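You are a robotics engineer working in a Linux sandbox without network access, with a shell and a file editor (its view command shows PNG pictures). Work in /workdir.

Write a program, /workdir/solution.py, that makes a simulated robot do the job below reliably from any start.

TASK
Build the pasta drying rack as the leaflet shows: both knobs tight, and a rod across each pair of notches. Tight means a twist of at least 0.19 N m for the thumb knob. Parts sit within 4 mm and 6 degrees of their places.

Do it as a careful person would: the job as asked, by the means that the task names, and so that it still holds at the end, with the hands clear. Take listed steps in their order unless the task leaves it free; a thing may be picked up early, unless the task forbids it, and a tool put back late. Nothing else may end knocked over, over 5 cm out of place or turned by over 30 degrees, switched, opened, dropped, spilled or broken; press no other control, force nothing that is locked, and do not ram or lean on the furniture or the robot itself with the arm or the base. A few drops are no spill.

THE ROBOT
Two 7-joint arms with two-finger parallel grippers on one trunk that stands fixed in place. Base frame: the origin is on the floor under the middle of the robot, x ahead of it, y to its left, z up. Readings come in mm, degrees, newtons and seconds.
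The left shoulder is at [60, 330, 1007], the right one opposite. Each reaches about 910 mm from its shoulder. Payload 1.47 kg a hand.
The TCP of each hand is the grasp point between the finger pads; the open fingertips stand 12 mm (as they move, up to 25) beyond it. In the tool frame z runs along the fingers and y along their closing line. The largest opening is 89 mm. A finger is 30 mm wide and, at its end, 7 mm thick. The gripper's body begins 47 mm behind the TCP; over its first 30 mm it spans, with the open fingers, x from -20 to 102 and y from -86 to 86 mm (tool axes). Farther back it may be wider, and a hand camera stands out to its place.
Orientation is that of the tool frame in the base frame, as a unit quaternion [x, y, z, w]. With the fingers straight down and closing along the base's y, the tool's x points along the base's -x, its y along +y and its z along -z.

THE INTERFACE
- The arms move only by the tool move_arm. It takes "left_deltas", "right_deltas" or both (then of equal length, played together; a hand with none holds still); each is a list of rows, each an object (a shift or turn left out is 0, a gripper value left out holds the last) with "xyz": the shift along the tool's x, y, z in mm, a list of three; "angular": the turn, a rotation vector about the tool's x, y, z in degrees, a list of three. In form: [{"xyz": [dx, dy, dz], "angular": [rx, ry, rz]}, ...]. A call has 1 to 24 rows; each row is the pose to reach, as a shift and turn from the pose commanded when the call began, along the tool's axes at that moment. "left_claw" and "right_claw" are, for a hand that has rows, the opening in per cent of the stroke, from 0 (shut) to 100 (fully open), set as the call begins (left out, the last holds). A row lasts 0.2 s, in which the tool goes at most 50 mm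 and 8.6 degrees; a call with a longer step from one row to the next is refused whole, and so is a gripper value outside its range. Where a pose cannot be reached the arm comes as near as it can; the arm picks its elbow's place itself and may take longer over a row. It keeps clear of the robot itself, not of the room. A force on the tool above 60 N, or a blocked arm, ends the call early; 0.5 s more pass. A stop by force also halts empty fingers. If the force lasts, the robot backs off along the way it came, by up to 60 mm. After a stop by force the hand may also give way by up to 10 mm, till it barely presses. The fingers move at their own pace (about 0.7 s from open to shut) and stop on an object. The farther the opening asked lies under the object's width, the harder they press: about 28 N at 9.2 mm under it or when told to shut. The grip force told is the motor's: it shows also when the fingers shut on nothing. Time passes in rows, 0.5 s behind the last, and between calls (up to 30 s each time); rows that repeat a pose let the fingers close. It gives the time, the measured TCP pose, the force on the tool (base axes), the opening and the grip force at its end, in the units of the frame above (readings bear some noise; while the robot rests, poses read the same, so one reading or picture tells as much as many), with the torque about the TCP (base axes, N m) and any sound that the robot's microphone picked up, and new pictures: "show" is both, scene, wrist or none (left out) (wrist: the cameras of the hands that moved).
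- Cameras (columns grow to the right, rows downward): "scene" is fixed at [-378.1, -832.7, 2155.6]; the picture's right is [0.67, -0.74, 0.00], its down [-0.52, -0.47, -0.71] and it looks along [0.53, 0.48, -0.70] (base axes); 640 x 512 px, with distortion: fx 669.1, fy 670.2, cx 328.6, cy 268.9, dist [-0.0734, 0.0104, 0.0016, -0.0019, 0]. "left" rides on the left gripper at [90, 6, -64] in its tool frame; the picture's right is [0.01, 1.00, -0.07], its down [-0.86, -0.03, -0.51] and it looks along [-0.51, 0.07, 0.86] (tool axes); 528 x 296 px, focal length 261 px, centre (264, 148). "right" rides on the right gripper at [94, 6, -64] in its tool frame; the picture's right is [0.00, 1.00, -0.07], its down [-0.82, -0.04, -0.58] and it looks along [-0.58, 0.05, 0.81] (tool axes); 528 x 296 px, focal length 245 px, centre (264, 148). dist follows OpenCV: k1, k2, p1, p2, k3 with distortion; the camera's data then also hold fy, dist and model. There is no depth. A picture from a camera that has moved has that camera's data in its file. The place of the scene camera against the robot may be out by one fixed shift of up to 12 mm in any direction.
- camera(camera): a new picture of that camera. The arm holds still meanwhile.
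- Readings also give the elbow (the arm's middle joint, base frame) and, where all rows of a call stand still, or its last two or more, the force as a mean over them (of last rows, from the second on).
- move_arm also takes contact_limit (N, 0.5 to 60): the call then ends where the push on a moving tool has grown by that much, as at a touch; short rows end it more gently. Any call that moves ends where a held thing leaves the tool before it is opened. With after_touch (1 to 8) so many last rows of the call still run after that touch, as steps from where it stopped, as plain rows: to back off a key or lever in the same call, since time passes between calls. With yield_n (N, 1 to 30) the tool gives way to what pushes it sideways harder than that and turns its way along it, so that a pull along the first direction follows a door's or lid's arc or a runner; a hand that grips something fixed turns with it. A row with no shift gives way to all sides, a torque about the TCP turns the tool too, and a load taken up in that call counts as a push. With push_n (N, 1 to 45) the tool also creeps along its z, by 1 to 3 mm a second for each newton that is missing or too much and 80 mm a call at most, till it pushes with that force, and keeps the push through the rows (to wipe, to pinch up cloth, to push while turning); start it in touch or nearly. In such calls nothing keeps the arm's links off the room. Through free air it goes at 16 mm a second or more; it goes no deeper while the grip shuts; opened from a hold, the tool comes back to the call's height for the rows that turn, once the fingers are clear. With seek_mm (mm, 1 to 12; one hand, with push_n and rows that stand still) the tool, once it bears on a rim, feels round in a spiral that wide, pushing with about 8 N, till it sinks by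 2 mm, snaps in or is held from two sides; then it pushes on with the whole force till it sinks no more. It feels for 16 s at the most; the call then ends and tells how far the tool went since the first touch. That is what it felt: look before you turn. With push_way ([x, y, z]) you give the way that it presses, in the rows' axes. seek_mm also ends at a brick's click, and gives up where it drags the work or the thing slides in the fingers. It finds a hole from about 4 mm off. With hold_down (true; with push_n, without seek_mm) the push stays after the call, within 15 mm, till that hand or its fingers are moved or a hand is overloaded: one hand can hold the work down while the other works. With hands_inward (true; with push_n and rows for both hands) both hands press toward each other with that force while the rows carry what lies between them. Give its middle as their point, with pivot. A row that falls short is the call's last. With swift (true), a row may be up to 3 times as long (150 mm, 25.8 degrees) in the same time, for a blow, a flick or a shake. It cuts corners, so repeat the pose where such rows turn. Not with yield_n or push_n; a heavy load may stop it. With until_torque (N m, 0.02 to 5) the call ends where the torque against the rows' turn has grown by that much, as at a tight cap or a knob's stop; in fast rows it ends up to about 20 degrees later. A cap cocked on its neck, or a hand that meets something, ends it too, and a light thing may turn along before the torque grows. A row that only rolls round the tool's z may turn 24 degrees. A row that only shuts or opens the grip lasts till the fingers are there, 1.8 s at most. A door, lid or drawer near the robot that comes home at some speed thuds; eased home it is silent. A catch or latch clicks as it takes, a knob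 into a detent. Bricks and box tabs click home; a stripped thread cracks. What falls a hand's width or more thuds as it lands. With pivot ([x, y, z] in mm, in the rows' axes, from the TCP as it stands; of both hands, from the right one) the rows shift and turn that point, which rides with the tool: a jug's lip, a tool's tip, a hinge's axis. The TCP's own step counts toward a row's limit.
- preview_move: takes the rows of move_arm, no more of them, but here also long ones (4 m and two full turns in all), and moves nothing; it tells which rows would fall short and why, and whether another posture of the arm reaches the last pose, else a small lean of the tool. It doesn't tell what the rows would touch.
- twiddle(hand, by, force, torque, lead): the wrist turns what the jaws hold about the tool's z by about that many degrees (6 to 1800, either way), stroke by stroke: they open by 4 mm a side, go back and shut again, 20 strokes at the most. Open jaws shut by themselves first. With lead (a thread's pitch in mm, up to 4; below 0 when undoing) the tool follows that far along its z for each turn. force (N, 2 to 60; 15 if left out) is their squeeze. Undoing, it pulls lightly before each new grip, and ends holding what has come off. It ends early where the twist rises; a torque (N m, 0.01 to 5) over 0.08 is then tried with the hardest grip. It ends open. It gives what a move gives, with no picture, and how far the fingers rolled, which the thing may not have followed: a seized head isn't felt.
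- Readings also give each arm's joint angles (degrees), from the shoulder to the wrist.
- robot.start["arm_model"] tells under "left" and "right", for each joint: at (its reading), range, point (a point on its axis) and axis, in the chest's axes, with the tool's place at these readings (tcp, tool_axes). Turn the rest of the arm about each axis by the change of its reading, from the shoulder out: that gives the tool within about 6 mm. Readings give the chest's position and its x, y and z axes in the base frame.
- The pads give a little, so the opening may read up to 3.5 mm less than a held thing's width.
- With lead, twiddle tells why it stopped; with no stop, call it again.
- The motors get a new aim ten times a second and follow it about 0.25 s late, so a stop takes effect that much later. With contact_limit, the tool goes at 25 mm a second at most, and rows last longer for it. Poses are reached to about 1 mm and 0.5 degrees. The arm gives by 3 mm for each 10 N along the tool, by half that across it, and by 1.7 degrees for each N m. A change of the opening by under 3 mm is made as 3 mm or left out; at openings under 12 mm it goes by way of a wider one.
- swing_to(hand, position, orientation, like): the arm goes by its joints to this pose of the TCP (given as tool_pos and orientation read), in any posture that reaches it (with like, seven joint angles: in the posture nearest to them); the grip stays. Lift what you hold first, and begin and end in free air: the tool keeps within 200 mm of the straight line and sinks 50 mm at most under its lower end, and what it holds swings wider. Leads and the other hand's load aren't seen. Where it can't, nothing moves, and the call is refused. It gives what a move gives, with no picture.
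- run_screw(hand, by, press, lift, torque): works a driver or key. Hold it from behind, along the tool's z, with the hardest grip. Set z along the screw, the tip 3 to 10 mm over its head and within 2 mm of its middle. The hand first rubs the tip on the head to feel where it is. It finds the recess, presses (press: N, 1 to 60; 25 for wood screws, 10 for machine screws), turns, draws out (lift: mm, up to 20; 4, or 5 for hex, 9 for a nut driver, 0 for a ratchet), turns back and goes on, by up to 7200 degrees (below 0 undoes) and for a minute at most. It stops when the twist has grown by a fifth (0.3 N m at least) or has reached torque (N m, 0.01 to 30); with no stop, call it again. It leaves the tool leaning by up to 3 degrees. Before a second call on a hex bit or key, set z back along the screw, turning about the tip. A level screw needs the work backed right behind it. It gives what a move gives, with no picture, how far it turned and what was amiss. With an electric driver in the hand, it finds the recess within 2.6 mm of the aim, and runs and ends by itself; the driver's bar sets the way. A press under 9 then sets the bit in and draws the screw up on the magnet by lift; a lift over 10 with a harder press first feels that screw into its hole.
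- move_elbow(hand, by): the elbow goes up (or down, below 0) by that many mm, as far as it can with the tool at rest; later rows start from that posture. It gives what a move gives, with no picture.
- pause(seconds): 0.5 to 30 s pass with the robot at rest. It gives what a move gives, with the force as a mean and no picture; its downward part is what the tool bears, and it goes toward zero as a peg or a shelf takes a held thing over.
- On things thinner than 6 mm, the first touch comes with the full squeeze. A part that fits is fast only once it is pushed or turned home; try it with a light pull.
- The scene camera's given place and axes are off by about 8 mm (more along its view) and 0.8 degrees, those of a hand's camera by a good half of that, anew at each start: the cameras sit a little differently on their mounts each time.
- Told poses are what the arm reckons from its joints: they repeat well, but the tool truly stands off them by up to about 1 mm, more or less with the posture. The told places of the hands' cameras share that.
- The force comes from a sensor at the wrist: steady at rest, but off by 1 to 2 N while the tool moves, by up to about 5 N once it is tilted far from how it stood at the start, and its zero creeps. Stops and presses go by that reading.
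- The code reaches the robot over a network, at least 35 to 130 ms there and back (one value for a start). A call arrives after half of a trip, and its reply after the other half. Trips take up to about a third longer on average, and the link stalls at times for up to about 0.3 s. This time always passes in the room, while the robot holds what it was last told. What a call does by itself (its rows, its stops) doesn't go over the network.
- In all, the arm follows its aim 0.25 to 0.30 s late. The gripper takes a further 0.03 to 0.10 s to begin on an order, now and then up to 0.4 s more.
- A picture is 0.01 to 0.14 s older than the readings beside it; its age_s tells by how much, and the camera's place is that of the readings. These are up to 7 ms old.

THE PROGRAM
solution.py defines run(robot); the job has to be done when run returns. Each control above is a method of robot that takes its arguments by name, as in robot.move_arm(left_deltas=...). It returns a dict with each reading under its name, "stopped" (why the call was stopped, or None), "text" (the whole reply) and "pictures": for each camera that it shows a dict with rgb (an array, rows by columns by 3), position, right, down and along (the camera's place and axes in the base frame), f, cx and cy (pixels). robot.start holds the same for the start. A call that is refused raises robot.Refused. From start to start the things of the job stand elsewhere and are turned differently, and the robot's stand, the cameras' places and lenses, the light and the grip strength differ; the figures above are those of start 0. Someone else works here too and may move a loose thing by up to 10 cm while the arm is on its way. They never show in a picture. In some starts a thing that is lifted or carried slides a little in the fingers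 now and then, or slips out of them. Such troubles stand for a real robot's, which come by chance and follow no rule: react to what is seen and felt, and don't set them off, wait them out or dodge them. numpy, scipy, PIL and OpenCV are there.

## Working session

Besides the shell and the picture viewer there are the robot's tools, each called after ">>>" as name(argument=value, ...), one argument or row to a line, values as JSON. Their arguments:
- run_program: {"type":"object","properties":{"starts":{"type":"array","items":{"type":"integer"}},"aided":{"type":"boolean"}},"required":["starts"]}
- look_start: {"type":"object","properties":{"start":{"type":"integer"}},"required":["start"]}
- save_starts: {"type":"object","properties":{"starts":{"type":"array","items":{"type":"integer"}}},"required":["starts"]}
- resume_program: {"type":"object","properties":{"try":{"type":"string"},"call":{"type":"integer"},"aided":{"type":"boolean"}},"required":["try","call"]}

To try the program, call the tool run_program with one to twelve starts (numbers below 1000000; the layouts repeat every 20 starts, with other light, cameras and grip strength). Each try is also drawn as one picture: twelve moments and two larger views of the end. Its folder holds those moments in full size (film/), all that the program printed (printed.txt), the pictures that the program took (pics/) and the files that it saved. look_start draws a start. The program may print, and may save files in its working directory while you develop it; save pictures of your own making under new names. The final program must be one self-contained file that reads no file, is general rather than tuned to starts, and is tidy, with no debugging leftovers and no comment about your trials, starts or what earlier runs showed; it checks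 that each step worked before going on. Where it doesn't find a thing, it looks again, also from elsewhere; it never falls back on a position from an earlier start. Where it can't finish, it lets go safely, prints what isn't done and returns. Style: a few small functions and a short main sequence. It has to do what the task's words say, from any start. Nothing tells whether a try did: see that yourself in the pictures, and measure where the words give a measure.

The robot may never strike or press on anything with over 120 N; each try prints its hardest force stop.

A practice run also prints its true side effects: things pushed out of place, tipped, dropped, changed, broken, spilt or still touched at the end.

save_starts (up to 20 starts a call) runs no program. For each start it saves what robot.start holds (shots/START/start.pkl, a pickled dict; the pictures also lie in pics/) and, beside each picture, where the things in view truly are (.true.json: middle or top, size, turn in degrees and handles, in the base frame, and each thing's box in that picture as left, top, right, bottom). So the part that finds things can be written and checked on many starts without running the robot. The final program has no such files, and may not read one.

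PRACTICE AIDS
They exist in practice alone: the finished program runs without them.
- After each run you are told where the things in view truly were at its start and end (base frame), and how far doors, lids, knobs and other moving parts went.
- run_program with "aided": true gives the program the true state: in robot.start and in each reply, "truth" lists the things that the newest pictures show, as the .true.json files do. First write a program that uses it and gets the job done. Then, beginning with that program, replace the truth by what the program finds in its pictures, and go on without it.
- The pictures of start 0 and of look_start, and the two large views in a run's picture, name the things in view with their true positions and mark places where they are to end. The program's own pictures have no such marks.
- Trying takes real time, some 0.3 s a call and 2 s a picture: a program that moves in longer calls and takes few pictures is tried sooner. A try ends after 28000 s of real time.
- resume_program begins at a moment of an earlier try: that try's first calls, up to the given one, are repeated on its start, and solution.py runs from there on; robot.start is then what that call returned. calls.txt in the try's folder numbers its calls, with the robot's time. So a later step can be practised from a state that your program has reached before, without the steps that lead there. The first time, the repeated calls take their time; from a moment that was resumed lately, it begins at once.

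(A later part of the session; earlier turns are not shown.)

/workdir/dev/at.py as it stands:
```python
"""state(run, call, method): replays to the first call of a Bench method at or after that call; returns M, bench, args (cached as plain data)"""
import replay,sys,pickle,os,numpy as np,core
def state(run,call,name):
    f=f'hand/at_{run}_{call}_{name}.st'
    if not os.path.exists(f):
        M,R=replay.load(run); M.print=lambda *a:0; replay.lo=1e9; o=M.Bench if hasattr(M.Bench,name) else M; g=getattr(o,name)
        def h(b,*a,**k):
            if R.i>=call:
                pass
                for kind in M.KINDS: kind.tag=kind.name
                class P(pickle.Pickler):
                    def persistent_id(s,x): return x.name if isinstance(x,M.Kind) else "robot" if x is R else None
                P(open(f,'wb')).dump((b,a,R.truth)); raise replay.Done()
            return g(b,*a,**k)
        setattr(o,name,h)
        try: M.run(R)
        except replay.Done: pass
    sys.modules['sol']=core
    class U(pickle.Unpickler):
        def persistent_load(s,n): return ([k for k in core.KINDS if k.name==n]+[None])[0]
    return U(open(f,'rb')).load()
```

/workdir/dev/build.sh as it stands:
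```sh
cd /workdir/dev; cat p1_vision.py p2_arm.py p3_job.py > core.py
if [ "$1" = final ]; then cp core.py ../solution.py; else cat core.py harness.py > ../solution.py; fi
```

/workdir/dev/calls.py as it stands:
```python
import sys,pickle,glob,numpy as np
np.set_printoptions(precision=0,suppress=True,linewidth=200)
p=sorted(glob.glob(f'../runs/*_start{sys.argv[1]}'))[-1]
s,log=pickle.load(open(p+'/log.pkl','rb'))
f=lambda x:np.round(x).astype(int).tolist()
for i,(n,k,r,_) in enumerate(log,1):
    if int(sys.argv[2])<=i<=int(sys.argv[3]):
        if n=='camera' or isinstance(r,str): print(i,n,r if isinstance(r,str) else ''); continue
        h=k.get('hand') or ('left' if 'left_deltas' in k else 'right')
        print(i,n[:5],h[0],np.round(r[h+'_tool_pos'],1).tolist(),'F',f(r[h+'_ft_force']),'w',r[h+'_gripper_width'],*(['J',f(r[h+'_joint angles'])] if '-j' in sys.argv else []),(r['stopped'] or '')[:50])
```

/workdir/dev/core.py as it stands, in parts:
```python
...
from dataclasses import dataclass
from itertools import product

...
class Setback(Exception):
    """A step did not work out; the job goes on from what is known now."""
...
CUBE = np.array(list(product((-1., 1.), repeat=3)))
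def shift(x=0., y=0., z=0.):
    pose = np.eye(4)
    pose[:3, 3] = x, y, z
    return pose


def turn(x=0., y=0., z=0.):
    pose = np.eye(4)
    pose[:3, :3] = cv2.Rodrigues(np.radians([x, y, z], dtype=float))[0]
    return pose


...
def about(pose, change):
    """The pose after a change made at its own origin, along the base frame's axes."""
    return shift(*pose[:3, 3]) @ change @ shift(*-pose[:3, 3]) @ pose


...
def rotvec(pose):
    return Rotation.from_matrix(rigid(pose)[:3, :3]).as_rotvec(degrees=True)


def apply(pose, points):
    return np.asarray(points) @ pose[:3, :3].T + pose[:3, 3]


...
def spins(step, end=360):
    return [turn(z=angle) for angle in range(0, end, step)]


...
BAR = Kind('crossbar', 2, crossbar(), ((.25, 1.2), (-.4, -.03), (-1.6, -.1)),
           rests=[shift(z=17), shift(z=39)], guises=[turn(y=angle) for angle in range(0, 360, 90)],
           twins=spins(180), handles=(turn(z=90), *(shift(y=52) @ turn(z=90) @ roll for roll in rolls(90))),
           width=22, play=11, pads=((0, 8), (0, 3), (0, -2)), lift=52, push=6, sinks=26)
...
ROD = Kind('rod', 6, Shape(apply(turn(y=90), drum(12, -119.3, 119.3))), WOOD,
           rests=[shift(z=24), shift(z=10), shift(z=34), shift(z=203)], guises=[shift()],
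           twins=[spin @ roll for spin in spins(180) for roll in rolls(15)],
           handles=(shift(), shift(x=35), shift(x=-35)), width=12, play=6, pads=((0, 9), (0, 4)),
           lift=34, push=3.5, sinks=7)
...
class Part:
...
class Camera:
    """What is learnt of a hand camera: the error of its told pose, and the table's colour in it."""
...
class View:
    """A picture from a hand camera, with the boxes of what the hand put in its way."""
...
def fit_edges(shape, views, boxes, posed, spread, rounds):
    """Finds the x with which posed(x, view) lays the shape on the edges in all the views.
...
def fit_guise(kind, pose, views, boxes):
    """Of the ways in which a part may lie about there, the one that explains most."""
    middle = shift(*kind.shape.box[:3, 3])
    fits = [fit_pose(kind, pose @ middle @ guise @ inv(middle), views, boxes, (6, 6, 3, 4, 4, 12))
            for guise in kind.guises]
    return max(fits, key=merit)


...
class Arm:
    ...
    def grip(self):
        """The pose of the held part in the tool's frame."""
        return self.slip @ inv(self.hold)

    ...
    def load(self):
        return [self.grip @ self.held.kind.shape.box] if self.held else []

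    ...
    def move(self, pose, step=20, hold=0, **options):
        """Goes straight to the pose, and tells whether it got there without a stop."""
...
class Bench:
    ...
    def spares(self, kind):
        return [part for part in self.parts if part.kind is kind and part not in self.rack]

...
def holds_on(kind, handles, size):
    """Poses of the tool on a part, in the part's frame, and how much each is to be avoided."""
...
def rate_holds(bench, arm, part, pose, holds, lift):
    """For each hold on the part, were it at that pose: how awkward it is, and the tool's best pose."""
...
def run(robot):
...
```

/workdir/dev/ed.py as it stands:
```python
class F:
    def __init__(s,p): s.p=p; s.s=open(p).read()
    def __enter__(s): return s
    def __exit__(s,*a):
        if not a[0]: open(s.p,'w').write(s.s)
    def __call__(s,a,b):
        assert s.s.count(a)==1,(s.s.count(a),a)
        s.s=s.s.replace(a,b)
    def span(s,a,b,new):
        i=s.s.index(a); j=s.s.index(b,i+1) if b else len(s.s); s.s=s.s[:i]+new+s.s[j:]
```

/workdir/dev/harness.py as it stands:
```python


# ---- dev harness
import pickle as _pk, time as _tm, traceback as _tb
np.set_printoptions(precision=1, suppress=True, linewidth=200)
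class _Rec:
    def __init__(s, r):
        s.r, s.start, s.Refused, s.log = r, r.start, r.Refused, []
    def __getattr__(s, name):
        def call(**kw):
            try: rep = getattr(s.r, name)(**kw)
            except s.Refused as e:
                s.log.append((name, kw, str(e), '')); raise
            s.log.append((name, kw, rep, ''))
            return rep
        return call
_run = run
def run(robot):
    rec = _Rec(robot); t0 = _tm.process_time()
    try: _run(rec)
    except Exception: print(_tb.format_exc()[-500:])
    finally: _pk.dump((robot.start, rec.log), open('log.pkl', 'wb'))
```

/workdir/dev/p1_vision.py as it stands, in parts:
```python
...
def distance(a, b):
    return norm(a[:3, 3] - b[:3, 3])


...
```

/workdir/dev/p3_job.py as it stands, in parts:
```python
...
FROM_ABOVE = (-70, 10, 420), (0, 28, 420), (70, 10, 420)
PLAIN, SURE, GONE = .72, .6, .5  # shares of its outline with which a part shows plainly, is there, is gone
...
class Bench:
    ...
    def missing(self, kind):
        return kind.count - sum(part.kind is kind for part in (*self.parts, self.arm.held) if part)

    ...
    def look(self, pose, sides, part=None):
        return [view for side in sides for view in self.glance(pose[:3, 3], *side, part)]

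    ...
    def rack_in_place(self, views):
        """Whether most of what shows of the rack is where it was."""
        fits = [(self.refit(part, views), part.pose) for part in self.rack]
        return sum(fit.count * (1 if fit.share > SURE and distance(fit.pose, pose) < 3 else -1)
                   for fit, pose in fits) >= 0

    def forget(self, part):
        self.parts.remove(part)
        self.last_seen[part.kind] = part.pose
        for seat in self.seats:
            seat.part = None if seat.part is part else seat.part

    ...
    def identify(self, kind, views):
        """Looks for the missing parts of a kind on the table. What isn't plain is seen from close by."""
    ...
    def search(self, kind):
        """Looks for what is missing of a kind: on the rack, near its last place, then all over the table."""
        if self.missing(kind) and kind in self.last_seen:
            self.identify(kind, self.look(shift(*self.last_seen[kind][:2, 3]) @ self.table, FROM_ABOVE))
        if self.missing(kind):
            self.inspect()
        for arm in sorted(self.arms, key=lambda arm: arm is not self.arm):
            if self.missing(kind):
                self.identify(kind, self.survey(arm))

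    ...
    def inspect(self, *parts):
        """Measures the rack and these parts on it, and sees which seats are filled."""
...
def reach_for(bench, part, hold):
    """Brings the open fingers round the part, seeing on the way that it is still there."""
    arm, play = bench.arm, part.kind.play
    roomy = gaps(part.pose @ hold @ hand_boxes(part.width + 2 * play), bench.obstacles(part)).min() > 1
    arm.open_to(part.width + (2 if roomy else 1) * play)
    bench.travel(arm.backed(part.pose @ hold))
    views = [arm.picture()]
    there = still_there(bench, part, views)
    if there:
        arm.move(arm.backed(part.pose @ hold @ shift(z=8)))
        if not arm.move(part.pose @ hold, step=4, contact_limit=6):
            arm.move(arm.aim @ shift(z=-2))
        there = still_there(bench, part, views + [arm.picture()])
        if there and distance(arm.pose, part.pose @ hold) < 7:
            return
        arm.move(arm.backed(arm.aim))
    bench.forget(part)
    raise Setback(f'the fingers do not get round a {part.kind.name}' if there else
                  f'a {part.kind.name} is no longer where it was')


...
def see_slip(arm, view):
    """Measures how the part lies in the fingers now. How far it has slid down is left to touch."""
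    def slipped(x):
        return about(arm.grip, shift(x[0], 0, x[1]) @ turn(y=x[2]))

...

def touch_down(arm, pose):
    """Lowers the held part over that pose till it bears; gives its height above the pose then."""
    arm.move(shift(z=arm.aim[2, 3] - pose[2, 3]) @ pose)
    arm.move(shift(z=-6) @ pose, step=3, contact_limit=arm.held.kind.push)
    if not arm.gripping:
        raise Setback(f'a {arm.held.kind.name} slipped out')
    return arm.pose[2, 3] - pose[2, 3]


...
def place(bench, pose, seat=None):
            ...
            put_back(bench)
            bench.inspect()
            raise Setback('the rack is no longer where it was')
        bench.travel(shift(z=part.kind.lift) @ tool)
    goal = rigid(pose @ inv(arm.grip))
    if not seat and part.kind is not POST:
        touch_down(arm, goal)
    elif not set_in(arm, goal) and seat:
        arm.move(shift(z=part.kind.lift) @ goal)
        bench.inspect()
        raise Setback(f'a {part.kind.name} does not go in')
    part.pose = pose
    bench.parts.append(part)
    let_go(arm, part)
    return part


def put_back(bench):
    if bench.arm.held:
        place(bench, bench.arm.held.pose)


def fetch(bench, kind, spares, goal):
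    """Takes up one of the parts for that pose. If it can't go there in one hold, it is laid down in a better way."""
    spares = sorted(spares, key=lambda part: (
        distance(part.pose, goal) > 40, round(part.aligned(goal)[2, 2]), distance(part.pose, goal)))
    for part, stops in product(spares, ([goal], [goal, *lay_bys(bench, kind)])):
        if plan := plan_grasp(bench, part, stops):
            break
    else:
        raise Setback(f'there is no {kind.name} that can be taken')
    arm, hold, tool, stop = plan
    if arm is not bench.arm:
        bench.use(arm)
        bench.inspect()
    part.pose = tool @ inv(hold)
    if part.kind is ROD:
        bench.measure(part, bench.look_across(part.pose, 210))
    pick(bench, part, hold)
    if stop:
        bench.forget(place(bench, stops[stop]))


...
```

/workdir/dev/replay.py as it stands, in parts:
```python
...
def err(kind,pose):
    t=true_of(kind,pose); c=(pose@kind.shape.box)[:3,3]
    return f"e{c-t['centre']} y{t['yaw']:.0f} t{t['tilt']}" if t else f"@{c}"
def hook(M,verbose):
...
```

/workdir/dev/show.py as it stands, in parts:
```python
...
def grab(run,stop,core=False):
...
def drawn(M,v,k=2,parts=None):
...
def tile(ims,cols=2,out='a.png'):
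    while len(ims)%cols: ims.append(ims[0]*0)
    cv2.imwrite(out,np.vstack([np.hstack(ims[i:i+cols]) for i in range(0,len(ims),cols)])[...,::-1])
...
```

>>> run_program(
  starts=[29,31,32,34,35,39],
  aided=true,
)

```text
start 29: the program ran to its end; ended at 863 s after 478 calls; force stops 3, the hardest at 342 N; side effects: none; picture: runs/023_start29/film.png
truly, at the start (base frame, mm): green marble base middle [584.0, 55.0, 763.0], turned -57.0 degrees; rack post middle [683.0, 423.0, 862.0], turned 84.0 degrees; notched crossbar middle [483.0, 371.0, 768.0], turned -96.0 degrees; rack post middle [669.0, 298.0, 862.0], turned -96.0 degrees; notched crossbar middle [543.0, 364.0, 768.0], turned -96.0 degrees; drying rod middle [444.0, -232.0, 772.0], turned -5.0 degrees; drying rod middle [483.0, -235.0, 772.0], turned -5.0 degrees; drying rod middle [521.0, -238.0, 772.0], turned -5.0 degrees; drying rod middle [560.0, -241.0, 772.0], turned -5.0 degrees; drying rod middle [600.0, -244.0, 772.0], turned 175.0 degrees; drying rod middle [639.0, -247.0, 772.0], turned 175.0 degrees; thumb knob middle [708.0, 250.0, 767.0], turned 103.0 degrees; thumb knob middle [554.0, 221.0, 760.0], turned 76.0 degrees; purple drying mat middle [542.0, -240.0, 759.0], turned -95.0 degrees; blue drying mat middle [587.0, 360.0, 761.0], turned -96.0 degrees
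truly, at the end (base frame, mm): green marble base middle [630.0, 103.0, 763.0], turned -48.0 degrees; rack post middle [469.0, 71.0, 773.0], turned 120.0 degrees; notched crossbar middle [662.0, 177.0, 805.0], turned -81.0 degrees; rack post middle [717.0, 191.0, 775.0], turned 86.0 degrees; notched crossbar middle [803.0, 185.0, 761.0], turned 86.0 degrees; drying rod middle [444.0, -232.0, 772.0], turned -5.0 degrees; drying rod middle [483.0, -235.0, 772.0], turned -5.0 degrees; drying rod middle [521.0, -260.0, 772.0], turned -5.0 degrees; drying rod middle [560.0, -241.0, 772.0], turned -5.0 degrees; drying rod middle [600.0, -244.0, 772.0], turned 175.0 degrees; drying rod middle [639.0, -247.0, 772.0], turned 175.0 degrees; thumb knob middle [713.0, 279.0, 767.0], turned 104.0 degrees; thumb knob middle [617.0, 402.0, 767.0], turned -66.0 degrees
Setback: a post did not come up.
MOVED knob 21
Setback: a knob is no longer where it was.
MOVED base 67 knob
Setback: DROP knob 277.
Setback: the left arm was stopped: stopped (left hand): the force on the tool passed its limit at 252 N (the readings are from after the stop); the commanded pose is now the measured one.
Setback: the left arm was stopped: stopped (left hand): the force on the tool passed its limit at 80 N (the readings are from after the stop); the commanded pose is now the measured one.
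Setback: the left arm was stopped: stopped (left hand): the force on the tool passed its limit at 342 N (the readings are from after the stop); the commanded pose is now the measured one.
Setback: the rack is no longer where it was.
Setback: a knob is no longer where it was.
Not done: knob, knob, rod, rod, rod, rod, rod, rod.

start 31: the program ran to its end; ended at 2073 s after 976 calls; force stops 0; side effects: pasta rod was dropped, not set down; picture: runs/023_start31/film.png
truly, at the start (base frame, mm): green marble base middle [432.0, 37.0, 753.0], turned -87.0 degrees; rack post middle [463.0, 423.0, 844.0], turned 94.0 degrees; notched crossbar middle [292.0, 343.0, 758.0], turned -86.0 degrees; rack post middle [472.0, 309.0, 844.0], turned -86.0 degrees; notched crossbar middle [347.0, 347.0, 758.0], turned -86.0 degrees; drying rod middle [354.0, -349.0, 765.0], turned 13.0 degrees; drying rod middle [396.0, -339.0, 765.0], turned 13.0 degrees; drying rod middle [437.0, -329.0, 765.0], turned 13.0 degrees; drying rod middle [479.0, -319.0, 765.0], turned 13.0 degrees; drying rod middle [522.0, -309.0, 765.0], turned -167.0 degrees; drying rod middle [563.0, -299.0, 765.0], turned -167.0 degrees; thumb knob middle [504.0, 350.0, 757.0], turned -126.0 degrees; thumb knob middle [456.0, 252.0, 757.0], turned -45.0 degrees; purple drying mat middle [459.0, -324.0, 751.0], turned -77.0 degrees; blue drying mat middle [387.0, 350.0, 751.0], turned -86.0 degrees; pasta rack leaflet middle [709.0, 142.0, 877.0], turned -82.0 degrees
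truly, at the end (base frame, mm): green marble base middle [432.0, 37.0, 753.0], turned -87.0 degrees; rack post middle [427.0, 123.0, 846.0], turned 94.0 degrees; notched crossbar middle [427.0, 122.0, 922.0], turned 3.0 degrees; rack post middle [437.0, -48.0, 846.0], turned -86.0 degrees; notched crossbar middle [437.0, -48.0, 922.0], turned -177.0 degrees; drying rod middle [442.0, -241.0, 765.0], turned 159.0 degrees; drying rod middle [336.0, 33.0, 926.0], turned -177.0 degrees; drying rod middle [367.0, 34.0, 926.0], turned -177.0 degrees; drying rod middle [398.0, 35.0, 926.0], turned -177.0 degrees; drying rod middle [497.0, 40.0, 926.0], turned 3.0 degrees; drying rod middle [527.0, 42.0, 926.0], turned 3.0 degrees; thumb knob middle [437.0, -48.0, 942.0], turned 142.0 degrees; thumb knob middle [427.0, 123.0, 942.0], turned -145.0 degrees; blue drying mat middle [387.0, 350.0, 751.0], turned -86.0 degrees; purple drying mat middle [459.0, -324.0, 751.0], turned -77.0 degrees
MOVED base 62 post
Setback: DROP post 128.
MOVED crossbar 16
Setback: a crossbar is no longer where it was.
MOVED knob 93
Setback: a knob is no longer where it was.
Setback: a knob is no longer where it was.
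Setback: DROP knob 377.
MOVED rod 35
Setback: a rod is no longer where it was.
Setback: the base does not show clearly.
Setback: DROP rod 817.
Setback: the fingers do not get round a rod.
Setback: the fingers do not get round a rod.
Setback: the fingers do not get round a rod.
Setback: the fingers do not get round a rod.
Setback: the fingers do not get round a rod.
Setback: the fingers do not get round a rod.
Not done: rod.

start 32: the program ran to its end; ended at 476 s after 255 calls; force stops 0; side effects: none; picture: runs/023_start32/film.png
truly, at the start (base frame, mm): green marble base middle [485.0, 137.0, 754.0], turned -100.0 degrees; rack post middle [479.0, 532.0, 854.0], turned 96.0 degrees; notched crossbar middle [294.0, 438.0, 759.0], turned -84.0 degrees; rack post middle [493.0, 407.0, 854.0], turned -84.0 degrees; notched crossbar middle [355.0, 445.0, 759.0], turned -84.0 degrees; drying rod middle [390.0, -206.0, 763.0], turned -2.0 degrees; drying rod middle [431.0, -207.0, 763.0], turned 178.0 degrees; drying rod middle [468.0, -209.0, 763.0], turned -2.0 degrees; drying rod middle [507.0, -210.0, 763.0], turned -2.0 degrees; drying rod middle [545.0, -211.0, 763.0], turned -2.0 degrees; drying rod middle [584.0, -212.0, 763.0], turned -2.0 degrees; thumb knob middle [534.0, 359.0, 758.0], turned -75.0 degrees; thumb knob middle [432.0, 331.0, 758.0], turned -17.0 degrees; blue drying mat middle [399.0, 449.0, 752.0], turned -84.0 degrees; pasta rack leaflet middle [718.0, 177.0, 874.0], turned -85.0 degrees; purple drying mat middle [488.0, -209.0, 750.0], turned -92.0 degrees
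truly, at the end (base frame, mm): green marble base middle [485.0, 137.0, 754.0], turned -100.0 degrees; rack post middle [502.0, 230.0, 856.0], turned 80.0 degrees; notched crossbar middle [294.0, 438.0, 759.0], turned -84.0 degrees; rack post middle [469.0, 44.0, 856.0], turned -100.0 degrees; notched crossbar middle [470.0, 44.0, 940.0], turned 170.0 degrees; drying rod middle [390.0, -206.0, 763.0], turned -2.0 degrees; drying rod middle [431.0, -207.0, 763.0], turned 178.0 degrees; drying rod middle [468.0, -209.0, 763.0], turned -2.0 degrees; drying rod middle [507.0, -210.0, 763.0], turned -2.0 degrees; drying rod middle [545.0, -211.0, 763.0], turned -2.0 degrees; drying rod middle [584.0, -212.0, 763.0], turned -2.0 degrees; thumb knob middle [534.0, 359.0, 758.0], turned -75.0 degrees; thumb knob middle [432.0, 331.0, 758.0], turned -17.0 degrees; blue drying mat middle [399.0, 449.0, 752.0], turned -84.0 degrees
MOVED base 61 post
Setback: the rack is no longer where it was.
Setback: DROP post 190.
Setback: there is no crossbar that can be taken.
Setback: there is no crossbar that can be taken.
Setback: there is no crossbar that can be taken.
Setback: there is no crossbar that can be taken.
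Setback: there is no crossbar that can be taken.
Setback: there is no crossbar that can be taken.
Setback: there is no crossbar that can be taken.
Not done: crossbar, knob, knob, rod, rod, rod, rod, rod, rod.

start 34: the program ran to its end; ended at 1379 s after 660 calls; force stops 0; side effects: none; picture: runs/023_start34/film.png
truly, at the start (base frame, mm): green marble base middle [597.0, -21.0, 754.0], turned 55.0 degrees; rack post middle [612.0, 332.0, 842.0], turned 91.0 degrees; notched crossbar middle [442.0, 265.0, 758.0], turned -89.0 degrees; rack post middle [613.0, 221.0, 842.0], turned -89.0 degrees; notched crossbar middle [495.0, 266.0, 758.0], turned -89.0 degrees; drying rod middle [496.0, -353.0, 764.0], turned -165.0 degrees; drying rod middle [533.0, -343.0, 764.0], turned -165.0 degrees; drying rod middle [569.0, -333.0, 764.0], turned -165.0 degrees; drying rod middle [606.0, -323.0, 764.0], turned -165.0 degrees; drying rod middle [641.0, -314.0, 764.0], turned 15.0 degrees; drying rod middle [677.0, -303.0, 764.0], turned 15.0 degrees; thumb knob middle [688.0, 224.0, 750.0], turned 97.0 degrees; thumb knob middle [541.0, 352.0, 757.0], turned -11.0 degrees; blue drying mat middle [534.0, 266.0, 752.0], turned -89.0 degrees; purple drying mat middle [587.0, -328.0, 751.0], turned -75.0 degrees; pasta rack leaflet middle [853.0, 56.0, 879.0], turned -93.0 degrees
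truly, at the end (base frame, mm): green marble base middle [597.0, -21.0, 754.0], turned 55.0 degrees; rack post middle [644.0, 47.0, 844.0], turned 56.0 degrees; notched crossbar middle [644.0, 48.0, 917.0], turned -35.0 degrees; rack post middle [550.0, -90.0, 844.0], turned -125.0 degrees; notched crossbar middle [550.0, -90.0, 917.0], turned -35.0 degrees; drying rod middle [624.0, -40.0, 921.0], turned -35.0 degrees; drying rod middle [521.0, 32.0, 921.0], turned -34.0 degrees; drying rod middle [649.0, -57.0, 921.0], turned -35.0 degrees; drying rod middle [546.0, 15.0, 921.0], turned -34.0 degrees; drying rod middle [571.0, 0.0, 921.0], turned 145.0 degrees; drying rod middle [673.0, -74.0, 921.0], turned 146.0 degrees; thumb knob middle [645.0, 47.0, 936.0], turned -32.0 degrees; thumb knob middle [550.0, -90.0, 936.0], turned -146.0 degrees
MOVED base 60 post
Setback: the rack is no longer where it was.
MOVED crossbar 76
Setback: a crossbar is no longer where it was.
Setback: DROP knob 245.
Setback: DROP rod 486.
MOVED rod 50
Setback: a rod is no longer where it was.
The rack is built.

start 35: the program ran to its end; ended at 798 s after 563 calls; force stops 0; side effects: none; picture: runs/023_start35/film.png
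truly, at the start (base frame, mm): green marble base middle [389.0, 90.0, 764.0], turned -175.0 degrees; rack post middle [464.0, 501.0, 861.0], turned 94.0 degrees; notched crossbar middle [247.0, 439.0, 769.0], turned -92.0 degrees; rack post middle [465.0, 379.0, 861.0], turned -90.0 degrees; notched crossbar middle [336.0, 429.0, 769.0], turned -90.0 degrees; drying rod middle [315.0, -182.0, 775.0], turned -5.0 degrees; drying rod middle [353.0, -185.0, 775.0], turned -5.0 degrees; drying rod middle [391.0, -189.0, 775.0], turned 175.0 degrees; drying rod middle [429.0, -192.0, 775.0], turned 175.0 degrees; drying rod middle [467.0, -196.0, 775.0], turned 175.0 degrees; drying rod middle [505.0, -199.0, 775.0], turned 175.0 degrees; thumb knob middle [508.0, 458.0, 768.0], turned 146.0 degrees; thumb knob middle [469.0, 287.0, 760.0], turned 132.0 degrees; pasta rack leaflet middle [656.0, 211.0, 888.0], turned -92.0 degrees; blue drying mat middle [378.0, 429.0, 762.0], turned -90.0 degrees; purple drying mat middle [410.0, -191.0, 761.0], turned -95.0 degrees
truly, at the end (base frame, mm): green marble base middle [389.0, 90.0, 764.0], turned -175.0 degrees; rack post middle [298.0, 82.0, 863.0], turned 5.0 degrees; notched crossbar middle [217.0, 432.0, 761.0], turned -90.0 degrees; rack post middle [480.0, 99.0, 863.0], turned -85.0 degrees; notched crossbar middle [480.0, 98.0, 943.0], turned 95.0 degrees; drying rod middle [315.0, -182.0, 775.0], turned -5.0 degrees; drying rod middle [353.0, -185.0, 775.0], turned -5.0 degrees; drying rod middle [391.0, -189.0, 775.0], turned 175.0 degrees; drying rod middle [429.0, -192.0, 775.0], turned 175.0 degrees; drying rod middle [467.0, -196.0, 775.0], turned 175.0 degrees; drying rod middle [505.0, -199.0, 775.0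], turned 175.0 degrees; thumb knob middle [508.0, 458.0, 768.0], turned 146.0 degrees; thumb knob middle [469.0, 287.0, 760.0], turned 132.0 degrees; blue drying mat middle [378.0, 429.0, 762.0], turned -90.0 degrees
MOVED crossbar 24
Setback: a crossbar is no longer where it was.
Setback: a crossbar did not come up.
Setback: a crossbar did not come up.
MOVED base 17 crossbar
Setback: the rack is no longer where it was.
Setback: a crossbar does not go in.
Setback: DROP crossbar 350.
Setback: a crossbar does not go in.
Setback: a crossbar does not go in.
Setback: a crossbar does not go in.
Not done: crossbar, knob, knob, rod, rod, rod, rod, rod, rod.

start 39: the program ran to its end; ended at 358 s after 209 calls; force stops 0; side effects: pasta bar was dropped, not set down; picture: runs/023_start39/film.png
truly, at the start (base frame, mm): green marble base middle [511.0, 31.0, 756.0], turned 5.0 degrees; rack post middle [581.0, 403.0, 854.0], turned 88.0 degrees; notched crossbar middle [390.0, 338.0, 762.0], turned -92.0 degrees; rack post middle [577.0, 281.0, 854.0], turned -92.0 degrees; notched crossbar middle [449.0, 336.0, 762.0], turned -92.0 degrees; drying rod middle [389.0, -235.0, 765.0], turned 5.0 degrees; drying rod middle [428.0, -232.0, 765.0], turned -175.0 degrees; drying rod middle [466.0, -228.0, 765.0], turned -175.0 degrees; drying rod middle [503.0, -224.0, 765.0], turned -175.0 degrees; drying rod middle [540.0, -221.0, 765.0], turned 5.0 degrees; drying rod middle [579.0, -217.0, 765.0], turned -175.0 degrees; thumb knob middle [595.0, 223.0, 761.0], turned -77.0 degrees; thumb knob middle [496.0, 189.0, 752.0], turned 166.0 degrees; purple drying mat middle [484.0, -226.0, 752.0], turned -85.0 degrees; blue drying mat middle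 [492.0, 335.0, 754.0], turned -92.0 degrees; pasta rack leaflet middle [777.0, -9.0, 871.0], turned -94.0 degrees
truly, at the end (base frame, mm): green marble base middle [511.0, 31.0, 756.0], turned 5.0 degrees; rack post middle [418.0, 24.0, 856.0], turned 5.0 degrees; notched crossbar middle [603.0, 37.0, 937.0], turned -85.0 degrees; rack post middle [603.0, 38.0, 856.0], turned -85.0 degrees; notched crossbar middle [559.0, 62.0, 782.0], turned 95.0 degrees; drying rod middle [389.0, -235.0, 765.0], turned 5.0 degrees; drying rod middle [579.0, -217.0, 765.0], turned -175.0 degrees; thumb knob middle [595.0, 223.0, 761.0], turned -77.0 degrees; thumb knob middle [496.0, 189.0, 752.0], turned 166.0 degrees
Setback: DROP crossbar 158.
MOVED crossbar 54
Setback: a crossbar is no longer where it was.
Setback: there is no crossbar that can be taken.
Setback: there is no crossbar that can be taken.
Setback: there is no crossbar that can be taken.
Setback: there is no crossbar that can be taken.
Setback: there is no crossbar that can be taken.
Setback: there is no crossbar that can be taken.
Setback: there is no crossbar that can be taken.
Not done: crossbar, knob, knob, rod, rod, rod, rod, rod, rod.
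```

```bash
cd /workdir/dev && sh build.sh; (python replay.py 023_start32 120 255 -v 2>&1 | cut -c1-200 > /tmp/r32.txt) & (python replay.py 023_start35 150 400 -vv 2>&1 | cut -c1-330 > /tmp/r35.txt); wait; cat /tmp/r32.txt | uniq | head -30; echo; grep -v "admit" /tmp/r35.txt | tail -32
```

```text
125 >> MOVED base 61 post
128 rack not in place
133 rack not in place
137 set_in post left lean1 slip [-0.1  0.  -1. ] 0.1 e[ 0.2  0.  -0.2] y-84 t0 pecks [-0.1]
156 base 2v 0.19/350 d4.7 e[-65.4  -2.4  -0.2] y-100 t0
156 >> Setback: the rack is no longer where it was.
156 pick post left [493.3 406.3 913.7] e[-0.4  0.3  0.3] y-84 t0
170 set_in post left lean0 slip [-0.4 -0.  -0.8] -0.1 e[0.2 0.8 1. ] y-99 t1 pecks [0.4]
178 seat 1 post True [-0.4 -0.2 -0.7] [ 0.1 -0.   0.4]
178 pick post left [479.8 531.4 912.5] e[ 0.9 -0.4 -0.9] y96 t0
190 >> Setback: DROP post 0.
209 admit post True 0.87/570 e[ 0.4 -0.2 -0.2] y91 t0
209 pick post left [500.2 468.8 913.2] e[ 0.4 -0.2 -0.2] y91 t0
222 set_in post left lean0 slip [ 0.6 -0.  -1. ] 0.2 e[ 0.1 -0.1  0.1] y80 t1 pecks [0.1]
229 seat 2 post True [-0.2 -0.2  0.3] [-0.3  0.  -0.5]
229 pick crossbar left [355.2 444.6 758.6] e[ 0.2 -0.4 -0.4] y-84 t0
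234 cros 1v 0.95/331 d0.7 e[-0.3 -0.7  0.1] y-84 t0
237 cros 2v 0.94/504 d0.1 e[-0.3 -0.8  0.1] y-84 t0
245 set_in crossbar left lean1 slip [-0.5 -0.   0.4] 0.6 e[ 0.3 -0.4  0.2] y170 t0 pecks [0.1]
253 cros 2v 0.83/936 d0.3 e[-0.2  0.3 -0.5] y170 t0
253 seat 3 crossbar True [-0.4  0.4  0.3] [-0.1  0.2  0.1]
253 >> Setback: there is no crossbar that can be taken.
255 >> Not done: crossbar, knob, knob, rod, rod, rod, rod, rod, rod.

231 rack not in place
232 TEXT left hand out of reach, approached as far as the arm can: row 4 (row 4: the arm would meet the robot's body; short by 5.0 mm and 0.0 degrees)
238 base 2v 0.44/208 d3.1 e[ 1.3 14.6  1.6] y-175 t0
238 post 2v 0.88/182 d5.4 e[-0.6 -1.1 -0.8] y-85 t0
238 post 2v 0.31/483 d1.3 e[-2.3 29.9 -0.2] y5 t0
238 cros 2v 0.69/860 d4.7 e[0.5 0.  0.3] y95 t0
238 rack not in place
263 base 2v 0.51/289 d4.5 e[ 1.  13.1  1.6] y-175 t0 | post 2v 0.91/309 d0.9 e[ 0.  -0.4 -1.4] y-85 t0 | post 2v 0.88/482 d0.6 e[ 1.   0.  -0.6] y5 t0 | cros 2v 0.79/926 d0.7 e[ 0.4 -0.1 -0.4] y95 t0
263 seat 1 post True [-0.8  0.3 -3.2] [ 0.4 -0.2 -0.3]
263 seat 2 post True [ 0.8 -0.1 -2.4] [-0.3 -0.   0.3]
263 seat 3 crossbar True [ 0.6 -0.2  0.1] [-0.   0.2  0.1]
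263 >> Setback: the rack is no longer where it was.
263 pick crossbar left [219.7 438.8 760. ] e[-1.3  0.8 -1. ] y-88 t90
268 cros 1v 0.91/307 d1.5 e[-0.8 -0.6 -0.8] y-88 t90
271 cros 2v 0.90/514 d0.1 e[-0.8 -0.7 -0.9] y-88 t90
280 base 1v 0.82/91 d2.5 e[-1.8 -1.   1.6] y-175 t0
280 post 1v 0.94/155 d1.1 e[ 0.9 -0.1 -0.8] y-85 t0
280 post 1v 0.99/133 d0.6 e[ 1.3  0.7 -0.5] y5 t0
280 cros 1v 0.84/229 d1.1 e[1.1 0.7 0. ] y95 t0
336 set_in crossbar left lean90 slip [-0.   0.  -0.5] -0.0 e[13.  -2.1  0.3] y107 t0 pecks [33.1 32.8 32.8 33.3 33.  32.8 32.9 33.1 33.  33.3 32.9 32.8 33.1 33.2 32.9 33.  33.2 32.9 32.8]
344 base 2v 0.80/212 d0.9 e[1.3 0.1 1.6] y-175 t0 | post 2v 0.89/198 d1.4 e[-0.6 -1.  -1.3] y-85 t0 | post 2v 0.88/482 d1.0 e[ 1.1 -0.  -0.9] y5 t0 | cros 2v 0.78/889 d1.0 e[ 0.4 -0.2 -0.1] y95 t0
344 seat 1 post True [-2.1  0.  -3.1] [-0.1 -0.1  0.3]
344 seat 2 post True [-0.1  0.3 -2.7] [-0.3 -0.1  0.1]
344 seat 3 crossbar True [ 1.  -0.4  0.3] [ 0.   0.1 -0.1]
344 >> Setback: a crossbar does not go in.
350 >> Setback: DROP crossbar 0.
352 base 1v 0.84/90 d2.8 e[-1.4 -0.8  1.6] y-175 t0
352 post 1v 0.94/148 d0.4 e[-0.2 -1.1 -1.3] y-85 t0
352 post 1v 0.98/132 d1.3 e[ 1.4  1.1 -0.6] y5 t0
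352 cros 1v 0.84/204 d1.4 e[1.3 0.8 0.3] y95 t0
400 set_in crossbar left lean90 slip [-0.   0.  -0.5] -0.0 e[12.1 -3.8 -0.1] y112 t1 pecks [33.5 33.5 33.5 33.5 33.6 33.4 33.5 33.4 33.5 33.6 33.7 33.4 33.6 33.5 33.7 33.6]
400 end
```

```bash
cd /workdir/dev && cat > t32.py <<'E'
import at,core,numpy as np
from core import *
b,(kind,spares,goal),truth=at.state('023_start32',250,'fetch')
part=spares[0]; print(part.pose[:3,3],goal[:3,3],len(spares))
holds,hc=holds_on(kind,kind.handles,b.size)
for nm,pose in (('from',part.pose),('to',goal)):
  for arm in b.arms:
    c,t=rate_holds(b,arm,part,pose,holds,kind.lift); print(nm,arm.side,np.isfinite(c).sum(),np.flatnonzero(np.isfinite(c))[:20])
print([(p.kind.name,p.pose[:3,3]) for p in b.parts if p.kind is not ROD])
print(apply(b.fixtures[1],CUBE))
E
python t32.py &
cat > t35.py <<'E'
import show,pickle,numpy as np
M,V=show.grab('023_start35',281)
show.tile([show.drawn(M,V[i],1.25) for i in (271,280)])
v=V[280]; a=M.bench.arm
pickle.dump(dict(view=dict(image=v.image,size=v.size,lens=v.lens,told=v.pose,screens=v.screens,grey=v.camera.grey),pose=v.told@M.inv(a.mount),hold=a.hold,slip=a.slip,truth=v.truth),open('hand/v35.pk','wb'))
E
python t35.py; wait
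```

```text
[295.6 427.1 759. ] [502.3 230.5 939.7] 1
from left 31 [  0   1   2   4   5   7   8  28  30  31  32  33  34  36  37  39  40  73  74 141]
from right 14 [  7   8  11  28  36  37  39  40  43 141 142 144 145 157]
to left 92 [12 13 14 15 16 17 18 19 20 21 22 23 24 54 55 56 57 58 59 60]
to right 36 [12 22 23 24 25 26 27 51 52 53 54 55 56 57 58 59 66 67 68 69]
[('base', array([485.6, 137.1, 739.1])), ('crossbar', array([295.6, 427.1, 759. ])), ('knob', array([534.1, 358.6, 761.5])), ('knob', array([431.5, 331.2, 761.7])), ('post', array([469.4,  44. , 915. ])), ('post', array([502.2, 230.5, 915.5])), ('crossbar', array([469.8,  44.3, 939.5]))]
[[ 714.8  435.2  647.2]
 [ 582.8  423.6  723.7]
 [ 889.1  450.4  950.3]
 [ 757.1  438.9 1026.8]
 [ 758.4  -62.9  647.2]
 [ 626.4  -74.5  723.7]
 [ 932.7  -47.7  950.3]
 [ 800.7  -59.2 1026.8]]
```

View /workdir/dev/a.png

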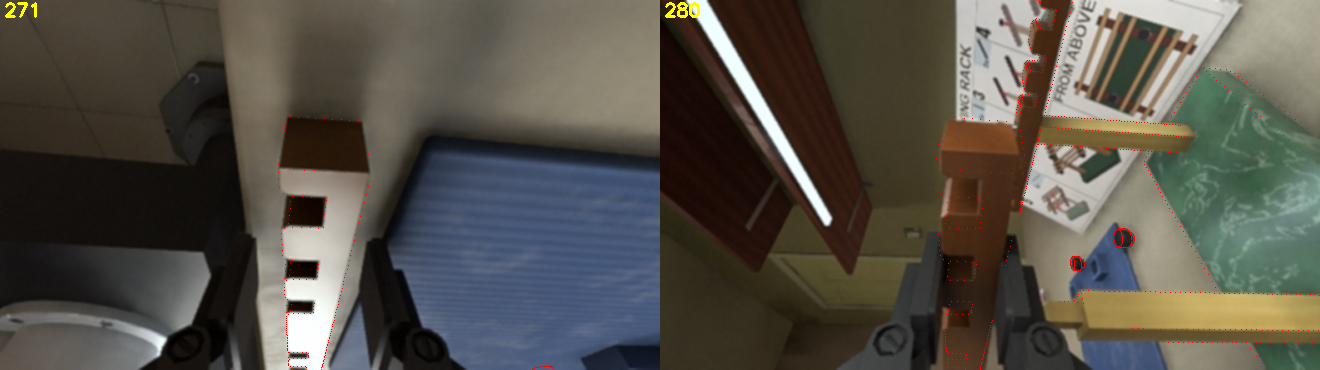

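```bash
cd /workdir/dev && cat > t32.py <<'E'
import at,core,numpy as np,replay,pickle,os
from core import *
M,R=replay.load('023_start32'); R.stop=112; replay.lo=60; replay.hook(M,2); S=[]
g=M.fit_guise
def fg(kind,pose,views,boxes):
    f=g(kind,pose,views,boxes)
    if kind.name=='crossbar' and f.share>.5:
        print(R.i,len(views),'v',round(f.share,2),f.count,replay.err(kind,f.pose),f.pose[:3,2],'start',replay.err(kind,pose))
        S.append((pose,[dict(image=v.image,size=v.size,lens=v.lens,told=v.pose,screens=v.screens,grey=v.camera.grey) for v in views],boxes))
    return f
M.fit_guise=fg
try: M.run(R)
except replay.Done: pass
pickle.dump(S,open('hand/v32.pk','wb'))
E
python t32.py &
cat > t35b.py <<'E'
import pickle,types,numpy as np,replay
from core import *
D=pickle.load(open('hand/v35.pk','rb'))
def mk(d):
    v=View.__new__(View); v.__dict__.update(d); v.camera=Camera(); v.camera.grey=d['grey']; return v
view=mk(D['view']); grip=D['slip']@inv(D['hold']); pose=D['pose']
for tw in (0,-8,8,-16,16,-24,24):
    x,s,n=fit_edges(BAR.shape,[view],[],lambda x,_:shift(z=x[3])@pose@shift(y=x[4])@turn(x=x[5])@about(grip,shift(x[0],0,x[1])@turn(y=x[2]+tw)),(.7,.7,2,4,1,1),8)
    x2,s2,n2=fit_edges(BAR.shape,[view],[],lambda x,_:shift(z=x[3])@pose@shift(y=x[4])@turn(x=x[5])@shift(x[0],0,x[1]+17)@turn(y=x[2]+tw)@shift(z=-17)@grip,(.7,.7,2,4,1,1),8)
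    print(tw,x,round(s,2),n,'|',x2,round(s2,2),n2)
print(grip[:3,3])
E
python t35b.py > /tmp/o35; wait; cat /tmp/o35
```

```text
81 base 14v 0.92/1855 d0.7 e[ 0.4  0.  -0.2] y-100 t0
84 admit post True 0.89/1991 e[ 0.1 -0.5 -0.2] y-84 t0
84 admit post True 0.84/1111 e[ 0.9 -0.4 -0.9] y96 t0
84 25 v 0.85 4938 e[ 0.2 -0.4 -0.4] y-84 t0 [0.  0.  1.1] start e[ 0. -5. -2.] y-84 t0
84 25 v 0.66 2916 e[  2.3 -14.2  -1.3] y-84 t0 [-1.  -0.1 -0. ] start e[  1.  -10.5  -2. ] y-84 t0
84 25 v 0.54 298 e[ -84.5 -936.3   -4.8] y-84 t0 [ 0.2 -0.3 -1. ] start e[ -81.5 -935.5   -2. ] y-84 t0
84 25 v 0.72 268 e[    7.9 -1020.2    -2. ] y-84 t0 [-0.2 -0.  -1. ] start e[    6. -1018.    -2.] y-84 t0
84 admit crossbar True 0.85/4938 e[ 0.2 -0.4 -0.4] y-84 t0
91 3 v 0.62 800 e[  1.6 -10.9  -0. ] y-84 t0 [ 0.  -0.  -1.1] start e[  1.  -10.5  -2. ] y-84 t0
91 3 v 0.6 800 e[  1.7 -12.7  -0. ] y-84 t0 [ 0.  -0.  -1.1] start e[  2.3 -14.2  -1.3] y-84 t0
91 3 v 0.62 800 e[  1.6 -10.9  -0. ] y-84 t0 [ 0.  -0.  -1.1] start e[  1.6 -10.9  -0. ] y-84 t0
91 3 v 0.6 800 e[  1.8 -12.9  -0. ] y-84 t0 [ 0.  -0.  -1.1] start e[  2.3 -14.2  -1.3] y-84 t0
91 3 v 0.62 800 e[  1.7 -11.9   0. ] y-84 t0 [ 0.  -0.  -1.1] start e[  2.3 -14.2   6.7] y-84 t0
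91 3 v 0.62 800 e[  1.6 -10.9  -0. ] y-84 t0 [ 0.  -0.  -1.1] start e[  1.6 -10.9  -0. ] y-84 t0
91 admit crossbar True 0.61/800 e[  1.6 -10.9  -0. ] y-84 t0
91 admit rod True 0.85/1717 e[0.6 2.2 2.2] y-2 t90
91 admit rod True 0.85/1742 e[1.  0.8 0.7] y-2 t90
91 admit rod True 0.83/1992 e[0.2 0.9 1. ] y178 t90
91 admit rod True 0.83/1738 e[0.8 1.8 1.8] y-2 t90
91 admit rod True 0.79/1927 e[0.2 1.8 1.2] y-2 t90
91 admit rod True 0.78/2046 e[ 0.4 -1.6  1.3] y-2 t90
103 admit knob True 0.85/316 e[ 0.2 -0.3 -0.7] y-75 t0
0 [-0.9  0.1 -1.9  0.8 -0.1 -0.5 -0.5] 0.25 162 | [-1.5 -0.6 -8.9  0.6 -0.  -0.6 -0.4] 0.71 136
-8 [ 0.   0.1 -2.2 -0.5  0.  -0.6  0.2] 0.36 180 | [-2.1 -0.8 -1.9  0.7 -0.1 -0.6 -0.5] 0.86 134
8 [-0.6 -0.9 -1.   0.9 -0.1 -0.4  0.3] 0.22 199 | [ 0.5  0.1 -5.2 -0.7  0.  -1.8  0.2] 0.26 206
-16 [-0.6 -0.2  0.6  1.4 -0.1  0.3 -0.1] 0.2 153 | [ 0.5  0.  -4.9  0.2 -0.  -0.5 -0.1] 0.4 141
16 [-0.6 -0.4  0.2 -1.9  0.1 -0.4 -0.1] 0.15 225 | [-0.8 -0.8 -2.3  0.5 -0.  -1.3  0.1] 0.25 234
-24 [-0.2  0.4 -2.4  1.3 -0.1  0.5 -0. ] 0.21 184 | [-2.4 -1.  -6.3  0.6 -0.  -0.  -0. ] 0.4 142
24 [-0.   0.1 -0.7  0.7 -0.  -0.1 -0. ] 0.37 19 | [ 0.2  0.4 -0.9 -0.5  0.  -1.3 -0.1] 0.05 222
[-51.1   0.   35.2]
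```

```bash
cd /workdir/dev && python - <<'E'
from ed import F
with F('p3_job.py') as r:
    r.span('''    def slipped(x):''','''

def touch_down''','''    def slipped(x, twist):
        return pads @ shift(x[0], 0, x[1]) @ turn(y=x[2] + twist) @ inv(pads) @ arm.grip

    def fitted(twist, slide):
        x, share, _ = fit_edges(
            arm.held.kind.shape, [view], [],
            lambda x, _: shift(z=x[3] - slide) @ arm.pose @ shift(y=x[4]) @ turn(x=x[5]) @ slipped(x, twist),
            (.7, .7, 2, 4, 1, 1), 8)
        return min(share, PLAIN) - abs(twist) / 100, slipped(x, twist)

    pads = shift(*min((arm.grip @ arm.held.kind.handles)[:, :3, 3], key=norm))
    rating, grip = max(starmap(fitted, product((0, 8, -8, 16, -16), (0, 6, 12))), key=lambda item: item[0])
    if rating > GONE:
        arm.slip = grip @ arm.hold
''')
    r('''        arm.move(shift(z=part.kind.lift) @ goal)
        bench.inspect()
''','''        arm.move(shift(z=part.kind.lift) @ goal)
        if bench.setbacks % 2:
            put_back(bench)
            bench.forget(part)
        bench.inspect()
''')
    r('''    else:
        raise Setback(f'there is no {kind.name} that can be taken')''','''    else:
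        if spares:
            bench.forget(spares[bench.setbacks % len(spares)])
            bench.search(kind)
        raise Setback(f'there is no {kind.name} that can be taken')''')
    r('''on the rack, near its last place, then all over the table."""
        if self.missing(kind) and kind in self.last_seen:
            self.identify(kind, self.look(shift(*self.last_seen[kind][:2, 3]) @ self.table, FROM_ABOVE))
''','''near its last place, on the rack, then all over the table."""
        if self.missing(kind) and kind in self.last_seen:
            views = self.look(shift(*self.last_seen[kind][:2, 3]) @ self.table, FROM_ABOVE)
            if not self.rack_in_place(views):
                self.inspect()
            self.identify(kind, views)
''')
with F('p1_vision.py') as r:
    r("from itertools import product","from itertools import product, starmap")
    r("rests=[shift(z=17), shift(z=39)], guises=[turn(y=angle) for angle in range(0, 360, 90)],\n           twins=spins(180), handles=",
      "rests=[shift(z=17), shift(z=39)], twins=spins(180),\n           guises=[shift(y=slide) @ turn(y=roll) for slide in (0, -11, 11) for roll in range(0, 360, 90)],\n           handles=")
E
sh build.sh; cat > t32b.py <<'E'
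import pickle,types,numpy as np,replay,time
from core import *
def mk(d):
    v=View.__new__(View); v.__dict__.update(d); v.camera=Camera(); v.camera.grey=d['grey']; return v
for pose,vs,boxes in pickle.load(open('hand/v32.pk','rb'))[:5]:
    t=time.time(); f=fit_guise(BAR,pose,[mk(d) for d in vs],boxes); print(len(vs),round(f.share,2),f.count,f.pose[:3,3],f.pose[:3,2],round(time.time()-t,1))
D=pickle.load(open('hand/v35.pk','rb'))
arm=types.SimpleNamespace(grip=D['slip']@inv(D['hold']),pose=D['pose'],hold=D['hold'],held=Part(BAR,None))
see_slip(arm,mk(D['view'])); p=arm.pose@arm.slip@inv(arm.hold); print(p[:3,3],rotvec(p),[t for t in D['truth'] if 'cross' in t['name']])
E
python t32b.py; python calls.py 31 820 980 | grep -B1 -A1 "stopped" | cut -c1-130 | head -24
```

```text
25 0.85 4938 [355.2 444.6 758.6] [0.  0.  1.1] 3.7
25 0.82 3673 [294.9 438.2 758.4] [-0.   0.   1.1] 3.3
25 0.59 302 [ 199.1 -499.1  755.2] [ 0.3 -0.3 -1. ] 1.7
25 0.73 268 [ 300.7 -569.7  757.2] [-0.2 -0.  -1. ] 1.6
3 0.91 1380 [294.4 437.9 759.1] [-0.  -0.   1.1] 0.7
[290.4  83.3 994.9] [  -0.1   -0.2 -167.1] [{'name': 'notched crossbar', 'centre': [286.0, 85.0, 995.0], 'size': [235.0, 22.0, 22.0], 'yaw': 107.0, 'tilt': 0, 'foot_top_z': [984.0, 1007.0]}, {'name': 'notched crossbar', 'centre': [480.0, 98.0, 943.0], 'size': [235.0, 22.0, 22.0], 'yaw': 95.0, 'tilt': 0, 'foot_top_z': [932.0, 954.0]}]
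841 move_ r [446.7, -231.3, 842.5] F [-1, 0, 0] w 22.9 
842 move_ r [443.4, -238.5, 787.7] F [-2, -1, 2] w 22.9 stopped in row 16 (right hand): the force on the t
843 move_ r [443.3, -238.8, 789.0] F [-1, 0, 0] w 22.9 
--
866 move_ r [445.3, -230.2, 842.0] F [-1, -1, 0] w 22.9 
867 move_ r [443.3, -238.4, 787.6] F [-1, 0, 2] w 22.9 stopped in row 16 (right hand): the force on the t
868 move_ r [442.8, -237.8, 789.3] F [-1, -1, 0] w 22.9 
--
891 move_ r [436.5, -248.3, 842.6] F [-1, -1, 0] w 22.9 
892 move_ r [440.9, -244.0, 789.0] F [-1, -1, 1] w 22.9 stopped in row 16 (right hand): the force on the t
893 move_ r [440.7, -244.0, 791.2] F [-1, -1, 0] w 22.9 
--
918 move_ r [447.5, -230.8, 841.9] F [-1, 0, 0] w 22.9 
919 move_ r [443.2, -237.9, 788.2] F [-2, 0, 2] w 22.9 stopped in row 16 (right hand): the force on the t
920 move_ r [443.5, -238.2, 789.4] F [-1, 0, 0] w 22.9 
--
944 move_ r [435.1, -247.6, 842.3] F [-1, -1, 0] w 22.9 
945 move_ r [439.6, -243.8, 788.9] F [-1, 0, 1] w 22.9 stopped in row 16 (right hand): the force on the t
946 move_ r [439.3, -244.0, 790.3] F [-1, -1, 0] w 22.9 
--
970 move_ r [467.9, -265.9, 833.6] F [-1, -1, -1] w 22.9 
971 move_ r [451.4, -251.3, 791.1] F [-1, -2, 1] w 22.9 stopped in row 15 (right hand): the force on the t
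972 move_ r [452.2, -250.9, 792.0] F [-1, -1, -1] w 22.9 
```

```bash
cd /workdir/dev && (python replay.py 023_start31 300 820 -vv > /tmp/r31.txt 2>&1 &); python - <<'E'
from ed import F
with F('p3_job.py') as r:
    r.span('''    def fitted(twist, slide):''','''

def touch_down''','''    def fitted(twist):
        fits = [fit_edges(arm.held.kind.shape, [view], [], lambda x, _: (
            shift(z=x[3] - slide) @ arm.pose @ shift(y=x[4]) @ turn(x=x[5]) @ slipped(x, twist)),
            (.7, .7, 2, 4, 1, 1), 8) for slide in (0, 6, 12)]
        x, share, _ = max(fits, key=lambda fit: min(fit[1], PLAIN))
        return share - abs(twist) / 100, slipped(x, twist)

    pads = shift(*min((arm.grip @ arm.held.kind.handles)[:, :3, 3], key=norm))
    rating, grip = max(map(fitted, (0, 7, -7, 14, -14, 21, -21)), key=lambda item: item[0])
    if rating > GONE:
        arm.slip = grip @ arm.hold
''')
    r("distance(arm.pose, part.pose @ hold) < 7:","distance(arm.pose, part.pose @ hold) < 7 + bench.setbacks:")
with F('p1_vision.py') as r:
    r("from itertools import product, starmap","from itertools import product")
E
sh build.sh; python t32b.py | tail -1 | cut -c1-120; cat > slips.py <<'E'
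"""collects see_slip inputs from runs"""
import replay,sys,pickle,numpy as np
for run in sys.argv[1:]:
    M,R=replay.load(run); M.print=lambda *a:0; replay.lo=1e9; S=[]; g=M.see_slip
    def h(arm,v):
        d=dict(kind=arm.held.kind.name,view=dict(image=v.image,size=v.size,lens=v.lens,told=v.pose,screens=v.screens,grey=v.camera.grey),pose=arm.pose,hold=arm.hold,slip=arm.slip,truth=R.truth,i=R.i)
        g(arm,v); d['out']=arm.slip; S.append(d)
    M.see_slip=h
    try: M.run(R)
    except replay.Done: pass
    pickle.dump(S,open(f'hand/slips_{run}.pk','wb'))
E
python slips.py 022_start26 020_start12; ls hand/slips*
```

```text
[288.8  83.5 994.9] [  -0.1   -0.2 -166. ] [{'name': 'notched crossbar', 'centre': [286.0, 85.0, 995.0], 'size': [235.0,
hand/slips_020_start12.pk
hand/slips_022_start26.pk
```

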